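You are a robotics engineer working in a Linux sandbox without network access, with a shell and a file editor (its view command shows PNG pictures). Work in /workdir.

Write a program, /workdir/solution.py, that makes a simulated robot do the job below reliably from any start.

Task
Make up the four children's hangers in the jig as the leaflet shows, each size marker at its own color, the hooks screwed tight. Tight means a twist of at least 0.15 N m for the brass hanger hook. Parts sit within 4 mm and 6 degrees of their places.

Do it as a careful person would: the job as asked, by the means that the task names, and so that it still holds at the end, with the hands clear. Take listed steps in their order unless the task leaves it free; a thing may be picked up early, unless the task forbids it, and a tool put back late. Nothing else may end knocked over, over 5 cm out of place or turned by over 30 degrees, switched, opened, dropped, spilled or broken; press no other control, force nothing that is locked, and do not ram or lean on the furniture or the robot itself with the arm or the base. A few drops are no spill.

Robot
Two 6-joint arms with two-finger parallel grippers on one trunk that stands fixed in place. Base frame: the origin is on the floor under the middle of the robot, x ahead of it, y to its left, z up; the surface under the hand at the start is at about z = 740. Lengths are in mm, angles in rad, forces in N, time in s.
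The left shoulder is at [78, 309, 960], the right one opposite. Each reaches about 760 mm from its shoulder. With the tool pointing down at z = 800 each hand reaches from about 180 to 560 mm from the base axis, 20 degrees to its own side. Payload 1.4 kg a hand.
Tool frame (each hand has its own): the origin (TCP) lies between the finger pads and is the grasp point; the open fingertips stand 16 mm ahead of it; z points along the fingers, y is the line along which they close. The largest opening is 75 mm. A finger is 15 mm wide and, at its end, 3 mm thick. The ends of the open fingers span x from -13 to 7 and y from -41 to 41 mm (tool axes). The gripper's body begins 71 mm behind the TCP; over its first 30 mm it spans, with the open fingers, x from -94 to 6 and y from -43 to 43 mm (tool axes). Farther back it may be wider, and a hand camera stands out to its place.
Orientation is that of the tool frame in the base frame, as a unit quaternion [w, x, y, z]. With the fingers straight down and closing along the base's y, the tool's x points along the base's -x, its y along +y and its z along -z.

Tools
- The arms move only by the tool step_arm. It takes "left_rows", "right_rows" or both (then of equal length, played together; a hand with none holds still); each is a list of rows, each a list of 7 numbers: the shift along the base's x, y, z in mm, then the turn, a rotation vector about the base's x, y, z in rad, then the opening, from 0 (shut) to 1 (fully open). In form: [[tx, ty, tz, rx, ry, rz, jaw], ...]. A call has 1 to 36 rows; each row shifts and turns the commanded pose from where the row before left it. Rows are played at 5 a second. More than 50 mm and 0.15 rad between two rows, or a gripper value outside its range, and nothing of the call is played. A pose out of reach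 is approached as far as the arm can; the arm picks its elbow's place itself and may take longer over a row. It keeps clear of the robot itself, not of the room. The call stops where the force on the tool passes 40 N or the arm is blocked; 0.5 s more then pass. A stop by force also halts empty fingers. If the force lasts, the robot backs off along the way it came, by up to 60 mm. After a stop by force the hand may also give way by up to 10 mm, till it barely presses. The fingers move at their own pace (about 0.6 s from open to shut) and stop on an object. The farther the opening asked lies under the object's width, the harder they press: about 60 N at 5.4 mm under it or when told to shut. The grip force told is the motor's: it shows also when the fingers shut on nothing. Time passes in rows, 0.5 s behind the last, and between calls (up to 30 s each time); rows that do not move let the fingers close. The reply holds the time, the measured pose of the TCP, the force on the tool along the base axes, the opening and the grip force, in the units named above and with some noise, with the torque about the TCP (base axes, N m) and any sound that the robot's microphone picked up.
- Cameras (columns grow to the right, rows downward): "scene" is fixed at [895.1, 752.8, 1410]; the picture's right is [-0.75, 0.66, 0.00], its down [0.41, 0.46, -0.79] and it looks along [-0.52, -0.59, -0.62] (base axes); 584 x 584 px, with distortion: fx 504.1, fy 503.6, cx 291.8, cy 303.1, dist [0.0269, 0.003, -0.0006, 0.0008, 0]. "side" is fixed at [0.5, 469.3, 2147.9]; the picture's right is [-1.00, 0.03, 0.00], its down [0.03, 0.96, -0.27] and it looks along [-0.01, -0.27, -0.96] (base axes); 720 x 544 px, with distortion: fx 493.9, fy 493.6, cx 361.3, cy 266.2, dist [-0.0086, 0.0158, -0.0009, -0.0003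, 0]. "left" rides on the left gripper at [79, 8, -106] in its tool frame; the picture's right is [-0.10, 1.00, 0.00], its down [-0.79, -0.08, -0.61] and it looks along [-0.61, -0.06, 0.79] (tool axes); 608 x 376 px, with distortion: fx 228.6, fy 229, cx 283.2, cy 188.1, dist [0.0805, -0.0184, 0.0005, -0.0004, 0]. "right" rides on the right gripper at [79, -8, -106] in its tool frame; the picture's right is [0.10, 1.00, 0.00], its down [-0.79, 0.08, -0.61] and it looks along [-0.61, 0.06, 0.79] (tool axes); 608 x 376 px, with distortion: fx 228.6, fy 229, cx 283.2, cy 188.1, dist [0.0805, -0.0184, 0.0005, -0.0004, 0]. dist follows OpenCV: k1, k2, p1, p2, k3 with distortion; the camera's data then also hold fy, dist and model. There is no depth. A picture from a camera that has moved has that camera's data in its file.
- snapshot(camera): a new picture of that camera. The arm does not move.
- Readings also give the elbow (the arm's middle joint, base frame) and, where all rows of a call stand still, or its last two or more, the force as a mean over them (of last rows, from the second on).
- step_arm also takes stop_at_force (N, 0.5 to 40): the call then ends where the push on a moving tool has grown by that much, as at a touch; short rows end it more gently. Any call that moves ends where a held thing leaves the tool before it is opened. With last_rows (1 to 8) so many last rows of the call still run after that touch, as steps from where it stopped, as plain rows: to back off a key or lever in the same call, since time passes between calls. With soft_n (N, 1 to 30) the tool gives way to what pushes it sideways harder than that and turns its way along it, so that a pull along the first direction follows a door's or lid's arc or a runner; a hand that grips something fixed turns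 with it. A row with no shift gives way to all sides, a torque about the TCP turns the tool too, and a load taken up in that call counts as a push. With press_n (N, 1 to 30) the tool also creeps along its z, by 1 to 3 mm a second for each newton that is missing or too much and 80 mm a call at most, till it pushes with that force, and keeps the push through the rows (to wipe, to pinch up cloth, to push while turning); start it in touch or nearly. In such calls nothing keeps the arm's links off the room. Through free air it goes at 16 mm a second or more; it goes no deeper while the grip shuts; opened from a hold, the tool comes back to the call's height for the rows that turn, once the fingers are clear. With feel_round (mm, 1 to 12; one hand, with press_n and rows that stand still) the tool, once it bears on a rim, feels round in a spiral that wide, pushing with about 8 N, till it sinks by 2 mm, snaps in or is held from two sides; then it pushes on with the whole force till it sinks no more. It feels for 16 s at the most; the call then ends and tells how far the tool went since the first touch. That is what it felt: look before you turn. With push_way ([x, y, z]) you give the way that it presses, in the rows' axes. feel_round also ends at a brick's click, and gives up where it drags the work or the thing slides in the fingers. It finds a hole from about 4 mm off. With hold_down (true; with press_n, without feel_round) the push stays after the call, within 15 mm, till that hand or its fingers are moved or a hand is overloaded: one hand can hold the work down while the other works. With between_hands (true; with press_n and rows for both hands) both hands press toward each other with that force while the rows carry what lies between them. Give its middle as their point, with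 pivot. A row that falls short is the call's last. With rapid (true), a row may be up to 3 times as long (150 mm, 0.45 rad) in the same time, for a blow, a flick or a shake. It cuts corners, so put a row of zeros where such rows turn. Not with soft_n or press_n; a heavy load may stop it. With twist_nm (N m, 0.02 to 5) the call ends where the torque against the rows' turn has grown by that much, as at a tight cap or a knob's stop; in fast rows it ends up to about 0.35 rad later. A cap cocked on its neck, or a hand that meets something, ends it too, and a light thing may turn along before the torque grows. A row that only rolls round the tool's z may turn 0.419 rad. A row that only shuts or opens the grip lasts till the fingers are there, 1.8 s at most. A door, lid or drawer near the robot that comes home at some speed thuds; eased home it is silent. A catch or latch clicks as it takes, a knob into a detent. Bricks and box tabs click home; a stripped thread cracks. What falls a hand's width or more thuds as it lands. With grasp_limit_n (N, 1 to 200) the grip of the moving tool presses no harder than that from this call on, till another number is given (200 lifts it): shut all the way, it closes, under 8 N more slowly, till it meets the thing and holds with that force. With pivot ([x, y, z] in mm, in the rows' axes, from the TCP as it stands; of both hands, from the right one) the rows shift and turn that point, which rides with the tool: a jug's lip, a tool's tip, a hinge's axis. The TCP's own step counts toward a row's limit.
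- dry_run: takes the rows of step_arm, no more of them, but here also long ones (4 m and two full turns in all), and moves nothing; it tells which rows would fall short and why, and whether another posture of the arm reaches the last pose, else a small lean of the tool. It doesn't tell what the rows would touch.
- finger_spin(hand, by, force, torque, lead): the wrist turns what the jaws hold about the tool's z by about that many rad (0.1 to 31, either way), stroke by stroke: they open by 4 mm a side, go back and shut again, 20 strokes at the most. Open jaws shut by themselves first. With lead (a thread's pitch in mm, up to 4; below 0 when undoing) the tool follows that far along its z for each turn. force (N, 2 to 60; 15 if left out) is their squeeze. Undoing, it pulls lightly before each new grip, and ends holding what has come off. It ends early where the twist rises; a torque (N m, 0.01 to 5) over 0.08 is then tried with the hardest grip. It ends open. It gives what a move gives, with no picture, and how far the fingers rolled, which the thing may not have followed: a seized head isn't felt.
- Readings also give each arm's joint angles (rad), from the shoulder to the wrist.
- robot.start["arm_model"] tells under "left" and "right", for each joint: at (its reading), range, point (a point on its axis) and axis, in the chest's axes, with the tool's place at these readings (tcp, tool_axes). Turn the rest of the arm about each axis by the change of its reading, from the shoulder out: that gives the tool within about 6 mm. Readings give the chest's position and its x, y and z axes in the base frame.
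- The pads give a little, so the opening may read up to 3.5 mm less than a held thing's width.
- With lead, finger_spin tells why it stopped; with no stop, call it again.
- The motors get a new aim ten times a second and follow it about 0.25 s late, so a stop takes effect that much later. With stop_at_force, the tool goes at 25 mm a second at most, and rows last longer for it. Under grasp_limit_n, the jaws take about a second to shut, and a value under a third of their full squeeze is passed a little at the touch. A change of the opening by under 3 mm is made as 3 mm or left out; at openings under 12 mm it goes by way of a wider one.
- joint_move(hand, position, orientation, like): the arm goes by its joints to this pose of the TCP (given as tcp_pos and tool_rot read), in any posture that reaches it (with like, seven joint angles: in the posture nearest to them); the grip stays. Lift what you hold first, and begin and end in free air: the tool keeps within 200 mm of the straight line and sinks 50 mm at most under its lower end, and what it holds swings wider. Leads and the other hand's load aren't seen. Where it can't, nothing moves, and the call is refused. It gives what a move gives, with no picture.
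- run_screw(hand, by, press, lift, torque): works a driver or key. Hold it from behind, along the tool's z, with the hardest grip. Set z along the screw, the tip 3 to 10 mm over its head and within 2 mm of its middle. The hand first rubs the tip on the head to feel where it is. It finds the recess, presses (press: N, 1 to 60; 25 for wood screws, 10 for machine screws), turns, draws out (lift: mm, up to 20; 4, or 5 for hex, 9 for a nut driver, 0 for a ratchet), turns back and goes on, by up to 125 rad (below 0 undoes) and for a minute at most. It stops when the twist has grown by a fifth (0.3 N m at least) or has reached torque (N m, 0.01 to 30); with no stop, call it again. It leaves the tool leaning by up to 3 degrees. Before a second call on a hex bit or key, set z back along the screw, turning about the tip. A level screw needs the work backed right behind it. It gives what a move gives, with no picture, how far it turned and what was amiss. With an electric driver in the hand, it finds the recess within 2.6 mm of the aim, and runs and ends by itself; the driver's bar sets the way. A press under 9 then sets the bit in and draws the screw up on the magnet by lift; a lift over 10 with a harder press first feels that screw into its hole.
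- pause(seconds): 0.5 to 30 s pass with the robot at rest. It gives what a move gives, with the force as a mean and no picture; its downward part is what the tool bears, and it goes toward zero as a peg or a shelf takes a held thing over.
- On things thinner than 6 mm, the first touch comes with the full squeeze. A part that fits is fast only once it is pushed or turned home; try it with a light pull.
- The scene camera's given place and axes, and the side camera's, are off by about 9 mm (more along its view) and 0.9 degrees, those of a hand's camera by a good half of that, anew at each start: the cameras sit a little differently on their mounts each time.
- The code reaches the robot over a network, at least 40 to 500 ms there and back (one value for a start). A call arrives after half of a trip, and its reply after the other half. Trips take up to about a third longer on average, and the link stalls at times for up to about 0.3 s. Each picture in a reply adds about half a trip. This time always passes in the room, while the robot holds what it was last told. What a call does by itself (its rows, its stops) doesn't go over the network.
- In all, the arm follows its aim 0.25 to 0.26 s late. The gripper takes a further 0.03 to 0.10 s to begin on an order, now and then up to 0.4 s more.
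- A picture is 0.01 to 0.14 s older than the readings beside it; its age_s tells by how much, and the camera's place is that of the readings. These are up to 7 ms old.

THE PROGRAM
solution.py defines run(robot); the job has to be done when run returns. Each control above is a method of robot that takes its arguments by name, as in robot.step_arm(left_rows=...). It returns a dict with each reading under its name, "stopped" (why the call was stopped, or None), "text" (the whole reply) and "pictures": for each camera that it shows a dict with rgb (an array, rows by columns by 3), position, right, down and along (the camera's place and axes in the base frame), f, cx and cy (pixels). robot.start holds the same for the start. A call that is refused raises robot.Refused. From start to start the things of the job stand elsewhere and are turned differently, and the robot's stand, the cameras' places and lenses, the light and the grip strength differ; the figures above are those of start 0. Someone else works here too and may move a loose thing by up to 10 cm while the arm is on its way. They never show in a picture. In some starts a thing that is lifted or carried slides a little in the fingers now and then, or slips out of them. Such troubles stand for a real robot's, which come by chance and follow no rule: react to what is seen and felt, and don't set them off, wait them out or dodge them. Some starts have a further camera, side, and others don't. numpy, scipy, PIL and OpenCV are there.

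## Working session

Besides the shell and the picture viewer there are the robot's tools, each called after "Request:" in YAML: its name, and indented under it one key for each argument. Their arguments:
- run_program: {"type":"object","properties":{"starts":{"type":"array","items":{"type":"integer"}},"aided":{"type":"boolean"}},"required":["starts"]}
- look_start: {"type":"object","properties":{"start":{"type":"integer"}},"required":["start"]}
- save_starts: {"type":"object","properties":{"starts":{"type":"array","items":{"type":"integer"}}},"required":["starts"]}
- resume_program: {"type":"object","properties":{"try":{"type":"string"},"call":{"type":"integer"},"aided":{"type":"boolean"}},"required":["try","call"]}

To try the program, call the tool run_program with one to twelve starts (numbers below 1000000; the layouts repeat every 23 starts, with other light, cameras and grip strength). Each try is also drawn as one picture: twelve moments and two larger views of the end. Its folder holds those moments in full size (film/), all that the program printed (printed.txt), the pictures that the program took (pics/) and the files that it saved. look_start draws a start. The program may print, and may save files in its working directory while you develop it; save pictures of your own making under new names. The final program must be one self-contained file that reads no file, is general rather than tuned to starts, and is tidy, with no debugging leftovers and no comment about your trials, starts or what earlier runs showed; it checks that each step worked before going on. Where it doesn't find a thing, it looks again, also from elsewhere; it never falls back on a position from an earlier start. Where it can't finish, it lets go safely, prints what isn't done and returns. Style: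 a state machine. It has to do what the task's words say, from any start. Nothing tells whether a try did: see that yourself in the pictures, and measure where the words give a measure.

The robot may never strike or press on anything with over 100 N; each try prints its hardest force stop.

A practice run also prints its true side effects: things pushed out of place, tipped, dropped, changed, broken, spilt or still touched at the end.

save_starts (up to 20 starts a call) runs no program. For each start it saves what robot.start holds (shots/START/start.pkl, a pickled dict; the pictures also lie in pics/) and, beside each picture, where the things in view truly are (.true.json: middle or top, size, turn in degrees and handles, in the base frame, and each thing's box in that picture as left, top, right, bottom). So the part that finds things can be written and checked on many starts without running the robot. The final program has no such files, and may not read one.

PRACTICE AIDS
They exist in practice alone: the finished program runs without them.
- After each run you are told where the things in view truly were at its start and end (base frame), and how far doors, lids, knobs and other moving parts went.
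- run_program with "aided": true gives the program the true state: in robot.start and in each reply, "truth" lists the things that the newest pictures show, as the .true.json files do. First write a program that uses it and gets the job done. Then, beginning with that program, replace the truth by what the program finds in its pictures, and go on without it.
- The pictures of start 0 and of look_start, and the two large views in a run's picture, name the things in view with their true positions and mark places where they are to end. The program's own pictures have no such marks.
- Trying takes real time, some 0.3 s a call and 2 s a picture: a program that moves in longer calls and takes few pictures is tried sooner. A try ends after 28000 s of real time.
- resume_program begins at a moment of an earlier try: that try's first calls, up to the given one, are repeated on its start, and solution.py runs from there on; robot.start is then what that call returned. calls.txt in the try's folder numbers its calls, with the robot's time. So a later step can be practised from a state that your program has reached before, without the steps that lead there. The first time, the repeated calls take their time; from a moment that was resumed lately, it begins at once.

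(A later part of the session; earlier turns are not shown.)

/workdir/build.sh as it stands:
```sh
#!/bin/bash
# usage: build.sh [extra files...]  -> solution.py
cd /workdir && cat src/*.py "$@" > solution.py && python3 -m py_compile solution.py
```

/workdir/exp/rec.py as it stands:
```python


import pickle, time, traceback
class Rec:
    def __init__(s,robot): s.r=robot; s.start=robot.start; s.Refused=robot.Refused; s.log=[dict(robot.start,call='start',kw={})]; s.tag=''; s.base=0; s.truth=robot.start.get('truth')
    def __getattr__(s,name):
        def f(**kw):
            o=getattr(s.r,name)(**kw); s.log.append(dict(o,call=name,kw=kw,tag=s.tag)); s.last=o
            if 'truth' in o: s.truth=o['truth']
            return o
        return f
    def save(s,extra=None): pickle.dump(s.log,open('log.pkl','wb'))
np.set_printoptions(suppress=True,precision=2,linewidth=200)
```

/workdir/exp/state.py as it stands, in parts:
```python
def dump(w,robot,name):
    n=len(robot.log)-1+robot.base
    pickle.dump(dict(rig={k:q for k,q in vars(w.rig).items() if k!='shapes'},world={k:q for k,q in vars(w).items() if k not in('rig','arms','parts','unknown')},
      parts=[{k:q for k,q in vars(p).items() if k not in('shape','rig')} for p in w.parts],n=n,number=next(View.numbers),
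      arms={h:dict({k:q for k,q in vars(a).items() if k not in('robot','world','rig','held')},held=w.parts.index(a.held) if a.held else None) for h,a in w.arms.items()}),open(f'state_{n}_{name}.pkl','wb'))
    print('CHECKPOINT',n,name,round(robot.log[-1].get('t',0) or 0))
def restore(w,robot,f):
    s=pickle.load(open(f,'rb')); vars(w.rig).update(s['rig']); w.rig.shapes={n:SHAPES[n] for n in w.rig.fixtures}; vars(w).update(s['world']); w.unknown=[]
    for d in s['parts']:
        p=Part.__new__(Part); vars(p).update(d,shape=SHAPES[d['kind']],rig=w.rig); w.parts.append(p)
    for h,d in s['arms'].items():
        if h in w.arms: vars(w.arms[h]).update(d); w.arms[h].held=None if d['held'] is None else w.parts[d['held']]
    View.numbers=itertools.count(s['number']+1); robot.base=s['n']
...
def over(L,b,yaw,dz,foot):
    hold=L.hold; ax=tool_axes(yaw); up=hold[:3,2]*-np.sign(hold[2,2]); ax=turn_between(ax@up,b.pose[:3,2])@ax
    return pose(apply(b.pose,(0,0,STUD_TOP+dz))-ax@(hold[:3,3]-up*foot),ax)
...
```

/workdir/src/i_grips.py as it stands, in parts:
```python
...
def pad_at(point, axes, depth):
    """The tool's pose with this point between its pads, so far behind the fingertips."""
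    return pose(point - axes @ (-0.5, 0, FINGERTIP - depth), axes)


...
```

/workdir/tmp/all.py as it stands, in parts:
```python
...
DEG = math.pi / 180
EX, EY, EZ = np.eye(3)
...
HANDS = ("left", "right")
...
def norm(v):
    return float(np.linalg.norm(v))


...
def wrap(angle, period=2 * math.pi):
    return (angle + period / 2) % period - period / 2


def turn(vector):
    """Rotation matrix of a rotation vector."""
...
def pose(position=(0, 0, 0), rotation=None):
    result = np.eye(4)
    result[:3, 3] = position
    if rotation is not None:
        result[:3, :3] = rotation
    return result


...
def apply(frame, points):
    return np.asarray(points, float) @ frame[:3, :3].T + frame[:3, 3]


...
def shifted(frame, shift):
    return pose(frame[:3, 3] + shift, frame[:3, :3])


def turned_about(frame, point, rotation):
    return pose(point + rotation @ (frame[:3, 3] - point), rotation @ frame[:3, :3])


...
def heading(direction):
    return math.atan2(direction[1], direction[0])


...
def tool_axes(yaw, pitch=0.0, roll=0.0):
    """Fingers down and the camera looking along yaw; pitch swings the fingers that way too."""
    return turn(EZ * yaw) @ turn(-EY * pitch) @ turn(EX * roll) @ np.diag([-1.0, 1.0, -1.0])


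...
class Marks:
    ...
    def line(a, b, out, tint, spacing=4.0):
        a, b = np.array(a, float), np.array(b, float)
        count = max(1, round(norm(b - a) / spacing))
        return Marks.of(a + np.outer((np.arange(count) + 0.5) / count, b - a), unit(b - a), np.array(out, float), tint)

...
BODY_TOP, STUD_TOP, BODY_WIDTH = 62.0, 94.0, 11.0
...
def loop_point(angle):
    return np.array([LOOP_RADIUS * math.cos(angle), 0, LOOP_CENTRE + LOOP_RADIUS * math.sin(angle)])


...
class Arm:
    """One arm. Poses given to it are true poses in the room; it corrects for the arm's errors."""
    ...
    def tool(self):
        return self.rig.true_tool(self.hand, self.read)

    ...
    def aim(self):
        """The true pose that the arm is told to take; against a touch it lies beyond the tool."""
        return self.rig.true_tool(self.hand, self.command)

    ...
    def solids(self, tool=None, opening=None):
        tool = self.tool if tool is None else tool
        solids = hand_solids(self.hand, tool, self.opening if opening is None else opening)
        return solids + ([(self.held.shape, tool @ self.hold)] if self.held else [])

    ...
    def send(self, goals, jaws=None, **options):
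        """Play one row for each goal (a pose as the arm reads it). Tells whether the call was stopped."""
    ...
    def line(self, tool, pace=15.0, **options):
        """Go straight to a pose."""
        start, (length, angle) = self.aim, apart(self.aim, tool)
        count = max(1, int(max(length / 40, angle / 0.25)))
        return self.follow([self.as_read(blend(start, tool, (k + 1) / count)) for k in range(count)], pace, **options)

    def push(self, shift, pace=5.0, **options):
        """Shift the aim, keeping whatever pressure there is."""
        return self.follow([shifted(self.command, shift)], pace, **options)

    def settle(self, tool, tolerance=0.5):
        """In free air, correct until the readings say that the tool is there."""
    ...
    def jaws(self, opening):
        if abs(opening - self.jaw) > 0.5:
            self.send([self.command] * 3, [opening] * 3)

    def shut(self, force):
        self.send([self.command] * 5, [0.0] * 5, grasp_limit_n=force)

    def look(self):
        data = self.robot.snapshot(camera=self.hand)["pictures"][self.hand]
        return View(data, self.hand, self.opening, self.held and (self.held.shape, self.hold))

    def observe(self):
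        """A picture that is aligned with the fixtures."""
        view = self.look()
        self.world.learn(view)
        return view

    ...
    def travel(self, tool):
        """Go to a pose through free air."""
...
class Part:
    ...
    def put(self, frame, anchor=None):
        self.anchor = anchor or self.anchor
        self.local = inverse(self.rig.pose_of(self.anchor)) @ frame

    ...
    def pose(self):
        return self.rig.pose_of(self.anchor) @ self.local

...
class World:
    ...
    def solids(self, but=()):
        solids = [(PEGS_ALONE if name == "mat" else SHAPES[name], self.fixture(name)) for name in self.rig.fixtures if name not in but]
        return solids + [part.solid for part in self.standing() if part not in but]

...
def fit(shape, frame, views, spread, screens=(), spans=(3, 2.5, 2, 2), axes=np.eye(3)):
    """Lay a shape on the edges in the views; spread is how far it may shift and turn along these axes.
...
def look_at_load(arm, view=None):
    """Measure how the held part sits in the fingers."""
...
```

```bash
cd /workdir && cat > exp/e9.py <<'E'
def run(robot):
    robot=Rec(robot); w=World(); A={h:Arm(robot,h,w) for h in HANDS}; L=A['left']
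    def rep(tag): 
        o=robot.last; print(tag,(L.tool[:3,3]-top),round(heading(-L.tool[:3,0])/DEG),L.force,L.moment,L.opening,o['stopped'] or '',o['text'][-90:] if 'sound' in o['text'].lower() or 'hear' in o['text'].lower() else '')
    def spin(angle,centre,dz=0,**kw):
        n=math.ceil(abs(angle)/.14); c=L.command; centre=centre+c[:3,3]-L.aim[:3,3]
        return L.send([shifted(turned_about(c,centre,turn(EZ*angle*(k+1)/n)),EZ*dz*(k+1)/n) for k in range(n)],**kw)
    try:
        restore(w,robot,'/workdir/runs/014_start18/state_230_hookover.pkl')
        b=[p for p in w.parts if p.slot and p.kind=='body'][1]; top=apply(b.pose,(0,0,STUD_TOP)); h=L.held
        P=over(L,b,90*DEG,15,0); L.travel(P); look_at_load(L)
        P=over(L,b,90*DEG,3,0); L.line(P); L.settle(P,.4); rep('above')
        L.push(-EZ*8,3,rest=1); rep('pressed')
        for k in range(3): spin(-60*DEG,top,-.2); rep('turn')
        h.put(L.tool@L.hold,'jig'); h.slot=b.slot; L.held=None; L.jaws(56); L.push(EZ*2.5)
        for stroke in range(18):
            v=L.observe(); f,q=fit(*h.solid,[v],np.array([.5,.5,3,.01,.01,.2]),w.solids([h]),(5,3,2,2)); h.put(f); print('hook',round(q,2),h.pose[:3,3]-top,round(heading(f[:3,0])/DEG))
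            yaw=90*DEG+wrap(heading(f[:3,0])-90*DEG,math.pi); G=pad_at(apply(f,loop_point(math.pi/2)),tool_axes(yaw),14)
            L.line(G,spin=.14); L.settle(G); L.shut(50); L.push(-EZ*1.5); rep('gripped')
            stop=spin(-math.pi,top,-.6,twist_nm=.25); rep('stroke')
            h.put(turned_about(f,top,turn(EZ*wrap(heading(-L.tool[:3,0])-yaw-1,2*math.pi)+EZ)))
            if stop: break
            L.jaws(56); L.push(EZ*1.5)
        dump(w,robot,'tight')
        for k in range(8):
            spin(-2*DEG,top); L.push(EZ*0,rest=2); rep('more')
            if abs(L.moment[2])>.6: break
        L.jaws(56); L.push(EZ*0,rest=3); rep('open')
    except Exception: traceback.print_exc()
    finally: robot.save()
E
./build.sh exp/rec.py exp/state.py exp/e9.py
```

```text
(no output)
```

Request:
resume_program:
  try: "014_start18"
  call: 230

```text
start 18: the program ran to its end; ended at 500 s after 14 calls; force stops 0; side effects: none; picture: runs/015_start18/film.png
truly, at the start (base frame, mm): hanger jig middle [453.0, 272.0, 771.0], turned 95.0 degrees; hanger body middle [447.0, 604.0, 795.0], turned -9.0 degrees; cedar ring middle [400.0, -159.0, 752.0], turned -177.0 degrees; pink size marker middle [410.0, -59.0, 756.0], turned 74.0 degrees; hanger body middle [441.0, 565.0, 795.0], turned -9.0 degrees; cedar ring middle [339.0, -20.0, 752.0], turned 94.0 degrees; yellow size marker middle [285.0, 68.0, 752.0], turned 11.0 degrees; hanger body middle [434.0, 525.0, 795.0], turned -9.0 degrees; cedar ring middle [344.0, -86.0, 752.0], turned 94.0 degrees; green size marker middle [469.0, -197.0, 750.0], turned -175.0 degrees; hanger body middle [428.0, 486.0, 795.0], turned -9.0 degrees; cedar ring middle [337.0, -149.0, 752.0], turned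 161.0 degrees; blue size marker middle [407.0, -15.0, 756.0], turned -86.0 degrees; brass hanger hook middle [472.0, 56.0, 788.0], turned 4.0 degrees; brass hanger hook middle [477.0, -9.0, 788.0], turned 4.0 degrees; brass hanger hook middle [482.0, -75.0, 788.0], turned 4.0 degrees
truly, at the end (base frame, mm): hanger jig middle [453.0, 272.0, 771.0], turned 95.0 degrees; hanger body middle [447.0, 604.0, 795.0], turned -9.0 degrees; cedar ring middle [400.0, -159.0, 752.0], turned -177.0 degrees; pink size marker middle [410.0, -59.0, 756.0], turned 74.0 degrees; hanger body middle [441.0, 565.0, 795.0], turned -9.0 degrees; cedar ring middle [450.0, 305.0, 823.0], turned 153.0 degrees; yellow size marker middle [285.0, 68.0, 752.0], turned 11.0 degrees; hanger body middle [450.0, 305.0, 803.0], turned 5.0 degrees; cedar ring middle [344.0, -86.0, 752.0], turned 94.0 degrees; green size marker middle [469.0, -197.0, 750.0], turned -175.0 degrees; hanger body middle [452.0, 239.0, 804.0], turned 6.0 degrees; cedar ring middle [337.0, -149.0, 752.0], turned 161.0 degrees; blue size marker middle [450.0, 305.0, 835.0], turned 0.0 degrees; brass hanger hook middle [450.0, 304.0, 888.0], turned -89.0 degrees; brass hanger hook middle [477.0, -9.0, 788.0], turned 4.0 degrees; brass hanger hook middle [482.0, -75.0, 788.0], turned 4.0 degrees
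  load 0.7444844858092253 [-0.57  0.16 -1.92  0.1  -1.2   0.41] [ 6.73 -1.59 77.56] 2.9
above [ 1.14 -1.46 80.93] 90 [ 0.9 -0.6 -0.2] [0.03 0.   0.02] 2.9  
pressed [ 0.57 -2.46 76.02] 90 [2.2 0.5 7.6] [0.09 0.07 0.  ] 2.9  
turn [-0.09 -2.97 76.1 ] 30 [-2.5 -0.8  1.8] [-0.07  0.05  0.02] 2.9  
turn [ 0.21 -1.93 76.05] -30 [3.7 0.  4.6] [-0.08 -0.07  0.01] 3.1  
turn [ 0.97 -2.81 76.46] -90 [ 2.1 -0.4  3.2] [-0.08 -0.01  0.06] 3.1  
hook 0.58 [ 0.98 -0.67 -2.35] 91
Traceback (most recent call last):
  File "solution.py", line 1629, in run
    L.line(G,spin=.14); L.settle(G); L.shut(50); L.push(-EZ*1.5); rep('gripped')
    ~~~~~~^^^^^^^^^^^^
  File "solution.py", line 930, in line
    return self.follow([self.as_read(blend(start, tool, (k + 1) / count)) for k in range(count)], pace, **options)
                        ~~~~~~~~~~~~^^^^^^^^^^^^^^^^^^^^^^^^^^^^^^^^^^^^^
  File "solution.py", line 897, in as_read
    raise Setback("a pose is out of reach")
<run_path>.Setback: a pose is out of reach
```

```bash
cd /workdir && sed -i 's/L.line(G,spin=.14); L.settle(G)/spin(170*DEG,top); L.line(G); L.settle(G)/' exp/e9.py && ./build.sh exp/rec.py exp/state.py exp/e9.py
```

```text
(no output)
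```

Request:
resume_program:
  try: "014_start18"
  call: 230

```text
start 18: the program ran to its end; ended at 768 s after 152 calls; force stops 0; side effects: none; picture: runs/016_start18/film.png
truly, at the start (base frame, mm): hanger jig middle [453.0, 272.0, 771.0], turned 95.0 degrees; hanger body middle [447.0, 604.0, 795.0], turned -9.0 degrees; cedar ring middle [400.0, -159.0, 752.0], turned -177.0 degrees; pink size marker middle [410.0, -59.0, 756.0], turned 74.0 degrees; hanger body middle [441.0, 565.0, 795.0], turned -9.0 degrees; cedar ring middle [339.0, -20.0, 752.0], turned 94.0 degrees; yellow size marker middle [285.0, 68.0, 752.0], turned 11.0 degrees; hanger body middle [434.0, 525.0, 795.0], turned -9.0 degrees; cedar ring middle [344.0, -86.0, 752.0], turned 94.0 degrees; green size marker middle [469.0, -197.0, 750.0], turned -175.0 degrees; hanger body middle [428.0, 486.0, 795.0], turned -9.0 degrees; cedar ring middle [337.0, -149.0, 752.0], turned 161.0 degrees; blue size marker middle [407.0, -15.0, 756.0], turned -86.0 degrees; brass hanger hook middle [472.0, 56.0, 788.0], turned 4.0 degrees; brass hanger hook middle [477.0, -9.0, 788.0], turned 4.0 degrees; brass hanger hook middle [482.0, -75.0, 788.0], turned 4.0 degrees
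truly, at the end (base frame, mm): hanger jig middle [453.0, 272.0, 771.0], turned 95.0 degrees; hanger body middle [447.0, 604.0, 795.0], turned -9.0 degrees; cedar ring middle [400.0, -159.0, 752.0], turned -177.0 degrees; pink size marker middle [410.0, -59.0, 756.0], turned 74.0 degrees; hanger body middle [441.0, 565.0, 795.0], turned -9.0 degrees; cedar ring middle [450.0, 305.0, 823.0], turned 154.0 degrees; yellow size marker middle [285.0, 68.0, 752.0], turned 11.0 degrees; hanger body middle [451.0, 305.0, 803.0], turned 5.0 degrees; cedar ring middle [344.0, -86.0, 752.0], turned 94.0 degrees; green size marker middle [469.0, -197.0, 750.0], turned -175.0 degrees; hanger body middle [453.0, 239.0, 804.0], turned 6.0 degrees; cedar ring middle [337.0, -149.0, 752.0], turned 161.0 degrees; blue size marker middle [450.0, 305.0, 835.0], turned -1.0 degrees; brass hanger hook middle [452.0, 305.0, 883.0], turned 62.0 degrees; brass hanger hook middle [477.0, -9.0, 788.0], turned 4.0 degrees; brass hanger hook middle [482.0, -75.0, 788.0], turned 4.0 degrees
2] 89
gripped [ 1.31 -5.22 75.76] 89 [1.2 1.2 3.5] [ 0.06 -0.02  0.02] 3.1  
stroke [ 2.26  0.9  76.24] -91 [ 3.3 -1.   0.5] [-0.18  0.02  0.06] 3.1  
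hook 0.42 [ 1.07  0.69 -3.62] -91
gripped [ 0.03  4.28 75.57] 89 [0.7 0.2 3. ] [0.08 0.05 0.03] 2.9  
stroke [ 4.38 -7.73 75.35] -91 [ 0.9 -1.   0.2] [-0.12  0.01  0.04] 2.9  
hook 0.22 [-1.54 -0.76 -3.43] 93
gripped [ 0.91 -4.39 76.13] 93 [ 0.7 -0.2  2.3] [0.05 0.07 0.  ] 3.1  
stroke [ 4.13  1.8  76.9 ] -87 [ 2.  -2.3  0.8] [-0.07 -0.01  0.08] 3.1  
hook 0.38 [ 1.99  0.73 -4.23] -87
gripped [ 1.    3.21 73.6 ] 93 [2.  1.  2.3] [ 0.07  0.09 -0.01] 2.9  
stroke [ 2.99 -8.38 75.23] -86 [ 4.3 -2.1  0.4] [-0.1   0.05  0.09] 2.9  
hook 0.2 [-1.55 -0.61 -5.63] 89
gripped [-0.59 -5.66 72.62] 89 [1.6 0.4 3.4] [ 0.12  0.08 -0.01] 3.1  
stroke [ 3.78  1.89 73.35] -90 [ 2.5 -1.3  1. ] [-0.08 -0.01  0.07] 3.1  
hook 0.38 [ 1.4   0.58 -5.99] -92
gripped [ 1.66  3.86 72.94] 88 [3.6 1.3 4.2] [ 0.1   0.05 -0.01] 2.9  
stroke [ 2.41 -6.95 73.13] -92 [ 4.  -0.3  0.7] [-0.13  0.01  0.08] 2.9  
hook 0.17 [-1.54 -0.66 -4.95] 93
gripped [-1.35 -5.85 74.23] 93 [2.7 0.9 3.7] [0.09 0.04 0.01] 3.1  
stroke [ 4.97  1.47 74.58] -86 [ 2.6 -0.7  1.6] [-0.16 -0.03  0.06] 3.1  
hook 0.39 [ 2.38  0.61 -5.15] -88
gripped [ 1.77  4.16 73.8 ] 92 [3.1 0.7 3.2] [0.04 0.04 0.02] 3.1  
stroke [ 2.1  -7.66 73.62] -88 [ 1.9 -1.4  0.4] [-0.12 -0.03  0.03] 3.1  
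hook 0.13 [-2.87 -0.69 -5.58] 96
gripped [-1.66 -5.55 73.67] 96 [-2.2 -0.4  0.3] [ 0.05  0.03 -0.03] 3.1  
stroke [ 4.82  0.96 74.11] -84 [ 3.6 -0.8  2.4] [-0.18  0.04  0.07] 3.1  
hook 0.36 [ 2.82  0.71 -7.06] -85
gripped [ 3.31  4.29 72.54] 95 [0.6 0.6 1.5] [-0.01  0.03  0.08] 2.9  
stroke [ 4.27  2.7  72.58] 72 [2.5 1.  2.6] [-0.05 -0.01  0.  ] 2.9 stopped in row 4 (left hand): the torque grew by the amount asked; the commanded pose is now the measured one 
CHECKPOINT 364 tight 745
more [ 4.19  2.62 72.29] 71 [-2.7  0.6  0.5] [ 0.01 -0.02  0.08] 2.9  
more [ 3.9   2.45 72.3 ] 70 [ 1.4 -0.2  2.9] [0.05 0.02 0.19] 3.1  
more [ 3.97  2.29 72.41] 68 [-2.1 -0.2 -0.8] [-0.02  0.06  0.3 ] 3.1  
more [ 3.72  1.74 72.34] 67 [-3.  -0.3  0.4] [0.01 0.05 0.32] 3.1  
more [ 3.57  1.78 72.56] 65 [-3.1  0.3  0.1] [-0.01  0.08  0.3 ] 3.1  
more [ 3.54  1.53 72.58] 63 [-2.2  0.6  0.4] [0.   0.06 0.36] 3.1  
more [ 3.36  2.05 72.48] 61 [-2.6 -0.3  0.1] [0.05 0.13 0.35] 3.1  
more [ 3.75  1.9  72.31] 59 [-2.2  0.2  0.6] [0.07 0.1  0.43] 3.1  
open [ 5.25  2.13 71.  ] 56 [1.9 1.3 0.2] [0.03 0.02 0.02] 56.3
```

```bash
cd /workdir && head -8 runs/016_start18/printed.txt; cat > exp/e10.py <<'E'
def run(robot):
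    robot=Rec(robot); w=World(); A={h:Arm(robot,h,w) for h in HANDS}; L=A['left']
    def spin(angle,centre,dz=0,**kw):
        n=math.ceil(abs(angle)/.14); c=L.command; centre=centre+c[:3,3]-L.aim[:3,3]
        return L.send([shifted(turned_about(c,centre,turn(EZ*angle*(k+1)/n)),EZ*dz*(k+1)/n) for k in range(n)],**kw)
    def tr(n,near): 
        t=min([t for t in robot.truth if n in t['name']],key=lambda t:norm(np.array(t['centre'])-near)); return t
    def foot():
        t=tr('hook',top+EZ*40); return t['centre'],t['tilt']
    try:
        restore(w,robot,'/workdir/runs/014_start18/state_230_hookover.pkl')
        b=[p for p in w.parts if p.slot and p.kind=='body'][1]; top=apply(b.pose,(0,0,STUD_TOP)); h=L.held
        for series in ([(0,4,0),(0,3.2,0),(0,2.5,0),(0,1.8,0),(0,1,0)],[(-4,0,0),(-3.2,0,0),(-2.5,0,0),(-1.8,0,0),(-1,0,0)],[(0,0,14),(0,0,10),(0,0,7),(0,0,4)]):
          look_at_load(L)
          for dx,dy,tilt in series:
            P=shifted(turned_about(over(L,b,0,3,0),top+EZ*3,turn(-EY*tilt*DEG)),(dx,dy,0)); L.line(P); L.settle(P,.4); p0=apply(L.tool@L.hold,(0,0,0))-top
            L.push(-EZ*7,3,rest=1); p1=apply(L.tool@L.hold,(0,0,0))-top; F=L.force; L.look(); f1=foot(); bb=tr('body',top)['centre']
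            L.push(EZ*11,4,rest=1); L.look(); z=tr('body',top)['centre'][2]; print((dx,dy,tilt),p0,p1,F,f1,bb,'body z',z)
            if z>805:
                L.push(-EZ*6,4); 
                for k in range(3):
                    spin(35*DEG,top,.2); L.push(EZ*7,4,rest=1); L.look(); z=tr('body',top)['centre'][2]; print('   undo',k,z,L.moment)
                    if z<805: break
                    L.push(-EZ*7,4)
                if z>805: return
                L.push(EZ*4); L.line(over(L,b,0,8,0)); break
    except Exception: traceback.print_exc()
    finally: robot.save()
E
./build.sh exp/rec.py exp/state.py exp/e10.py
```

```text
  load 0.76795582392934 [-0.6   0.16 -2.07  0.09 -1.69  0.7 ] [ 6.77 -1.59 77.41] 2.9
above [ 1.36 -1.48 80.59] 90 [-2.   0.2 -0.2] [-0.01  0.03  0.01] 2.9  
pressed [ 0.91 -2.28 75.89] 90 [3.2 0.5 9. ] [ 0.08  0.02 -0.02] 2.9  
turn [ 0.75 -2.2  75.73] 31 [-2.  -1.   4.3] [ 0.   -0.03  0.03] 2.9  
turn [ 1.69 -2.67 75.72] -29 [-4.9 -0.8  1.8] [-0.02 -0.16  0.06] 3.1  
turn [ 1.53 -3.94 76.18] -89 [ 3.4 -0.8  5.9] [-0.09  0.08  0.07] 2.9  
hook 0.36 [ 1.11 -0.95 -2.39] 89
gripped [ 1.53 -5.82 77.32] 89 [3.1 0.8 4.7] [0.08 0.02 0.01] 3.1  
```

Request:
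resume_program:
  try: "014_start18"
  call: 230
  aided: true

```text
start 18: the program ran to its end; ended at 611 s after 125 calls; force stops 0; side effects: hanger hook0 is still touched; picture: runs/017_start18/film.png
truly, at the start (base frame, mm): hanger jig middle [453.0, 272.0, 771.0], turned 95.0 degrees; hanger body middle [447.0, 604.0, 795.0], turned -9.0 degrees; cedar ring middle [400.0, -159.0, 752.0], turned -177.0 degrees; pink size marker middle [410.0, -59.0, 756.0], turned 74.0 degrees; hanger body middle [441.0, 565.0, 795.0], turned -9.0 degrees; cedar ring middle [339.0, -20.0, 752.0], turned 94.0 degrees; yellow size marker middle [285.0, 68.0, 752.0], turned 11.0 degrees; hanger body middle [434.0, 525.0, 795.0], turned -9.0 degrees; cedar ring middle [344.0, -86.0, 752.0], turned 94.0 degrees; green size marker middle [469.0, -197.0, 750.0], turned -175.0 degrees; hanger body middle [428.0, 486.0, 795.0], turned -9.0 degrees; cedar ring middle [337.0, -149.0, 752.0], turned 161.0 degrees; blue size marker middle [407.0, -15.0, 756.0], turned -86.0 degrees; brass hanger hook middle [472.0, 56.0, 788.0], turned 4.0 degrees; brass hanger hook middle [477.0, -9.0, 788.0], turned 4.0 degrees; brass hanger hook middle [482.0, -75.0, 788.0], turned 4.0 degrees
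truly, at the end (base frame, mm): hanger jig middle [447.0, 272.0, 771.0], turned 102.0 degrees; hanger body middle [447.0, 604.0, 795.0], turned -9.0 degrees; cedar ring middle [400.0, -159.0, 752.0], turned -177.0 degrees; pink size marker middle [410.0, -59.0, 756.0], turned 74.0 degrees; hanger body middle [441.0, 565.0, 795.0], turned -9.0 degrees; cedar ring middle [439.0, 304.0, 823.0], turned 160.0 degrees; yellow size marker middle [285.0, 68.0, 752.0], turned 11.0 degrees; hanger body middle [439.0, 304.0, 803.0], turned 13.0 degrees; cedar ring middle [344.0, -86.0, 752.0], turned 94.0 degrees; green size marker middle [469.0, -197.0, 750.0], turned -175.0 degrees; hanger body middle [452.0, 239.0, 803.0], turned 12.0 degrees; cedar ring middle [337.0, -149.0, 752.0], turned 161.0 degrees; blue size marker middle [439.0, 303.0, 835.0], turned 22.0 degrees; brass hanger hook middle [443.0, 304.0, 897.0], turned -1.0 degrees; brass hanger hook middle [477.0, -9.0, 788.0], turned 4.0 degrees; brass hanger hook middle [482.0, -75.0, 788.0], turned 4.0 degrees
  load 0.5804865192947055 [ 0.88  0.29  1.09  0.35 -0.48  0.14] [ 5.64 -1.55 80.72] 2.9
(0, 4, 0) [-0.44  4.24  2.34] [-0.44  4.34 -3.05] [2.1 1.1 5.2] ([447.0, 308.0, 890.0], 3) [450.0, 305.0, 803.0] body z 803.0
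(0, 3.2, 0) [-0.79  3.67  2.41] [ 0.01  3.77 -3.19] [2.3 0.4 4.8] ([448.0, 308.0, 890.0], 3) [450.0, 305.0, 803.0] body z 803.0
(0, 2.5, 0) [0.03 2.98 4.03] [-1.03  3.18 -3.18] [ 2.9 -0.2  4.1] ([447.0, 307.0, 890.0], 2) [450.0, 305.0, 803.0] body z 803.0
(0, 1.8, 0) [-0.01  1.84  2.63] [-0.71  1.85 -2.57] [3.8 0.1 2.1] ([447.0, 307.0, 890.0], 2) [450.0, 305.0, 803.0] body z 803.0
(0, 1, 0) [-0.09  0.81  2.64] [-0.39  1.11 -2.87] [-1.9 -0.8  1.1] ([447.0, 305.0, 890.0], 2) [449.0, 305.0, 804.0] body z 813.0
   undo 0 803.0 [-0.04 -0.06 -0.04]
  load 0.3801998742418965 [-1.36  0.27  0.54 -0.19  3.31  0.96] [ 7.07 -1.25 81.02] 3.1
(-4, 0, 0) [-3.51  0.32  3.56] [-4.28  0.39 -1.34] [0.6 0.4 2.1] ([440.0, 306.0, 890.0], 6) [440.0, 304.0, 803.0] body z 803.0
(-3.2, 0, 0) [-3.16  0.32  2.94] [-3.5  -0.22 -2.01] [2.9 0.6 8.6] ([441.0, 304.0, 890.0], 6) [440.0, 304.0, 803.0] body z 803.0
(-2.5, 0, 0) [-2.36  0.81  3.33] [-1.89  0.31 -1.73] [ 3.5 -0.2  6.7] ([442.0, 305.0, 890.0], 6) [439.0, 304.0, 803.0] body z 803.0
(-1.8, 0, 0) [-1.65 -0.09  3.33] [-2.58 -0.38 -1.56] [-0.1  1.   4. ] ([441.0, 305.0, 890.0], 6) [439.0, 304.0, 803.0] body z 803.0
(-1, 0, 0) [-0.6  -0.2   3.24] [-1.08  0.37 -1.73] [2.1 0.2 7.5] ([443.0, 305.0, 890.0], 6) [439.0, 304.0, 803.0] body z 803.0
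  load 0.3699897319178033 [-1.24 -0.17 -0.65 -0.14 -1.2   0.09] [ 8.2  -1.37 80.18] 3.1
(0, 0, 14) [-0.42 -0.41  3.93] [ 0.36  0.6  -2.25] [-0.6 -0.2  1.5] ([437.0, 305.0, 887.0], 18) [439.0, 304.0, 803.0] body z 803.0
(0, 0, 10) [ 0.08 -0.1   3.12] [ 0.36 -0.4  -3.76] [0.1 0.  1.1] ([440.0, 304.0, 886.0], 14) [439.0, 304.0, 803.0] body z 803.0
(0, 0, 7) [-0.16 -0.35  3.02] [-0.29  0.11 -3.55] [ 2.  -0.8  0.5] ([441.0, 304.0, 887.0], 11) [439.0, 304.0, 803.0] body z 803.0
(0, 0, 4) [ 0.27 -0.41  3.1 ] [ 0.54 -0.41 -2.49] [-0.2 -0.4  0.5] ([444.0, 304.0, 888.0], 8) [439.0, 304.0, 803.0] body z 803.0
```

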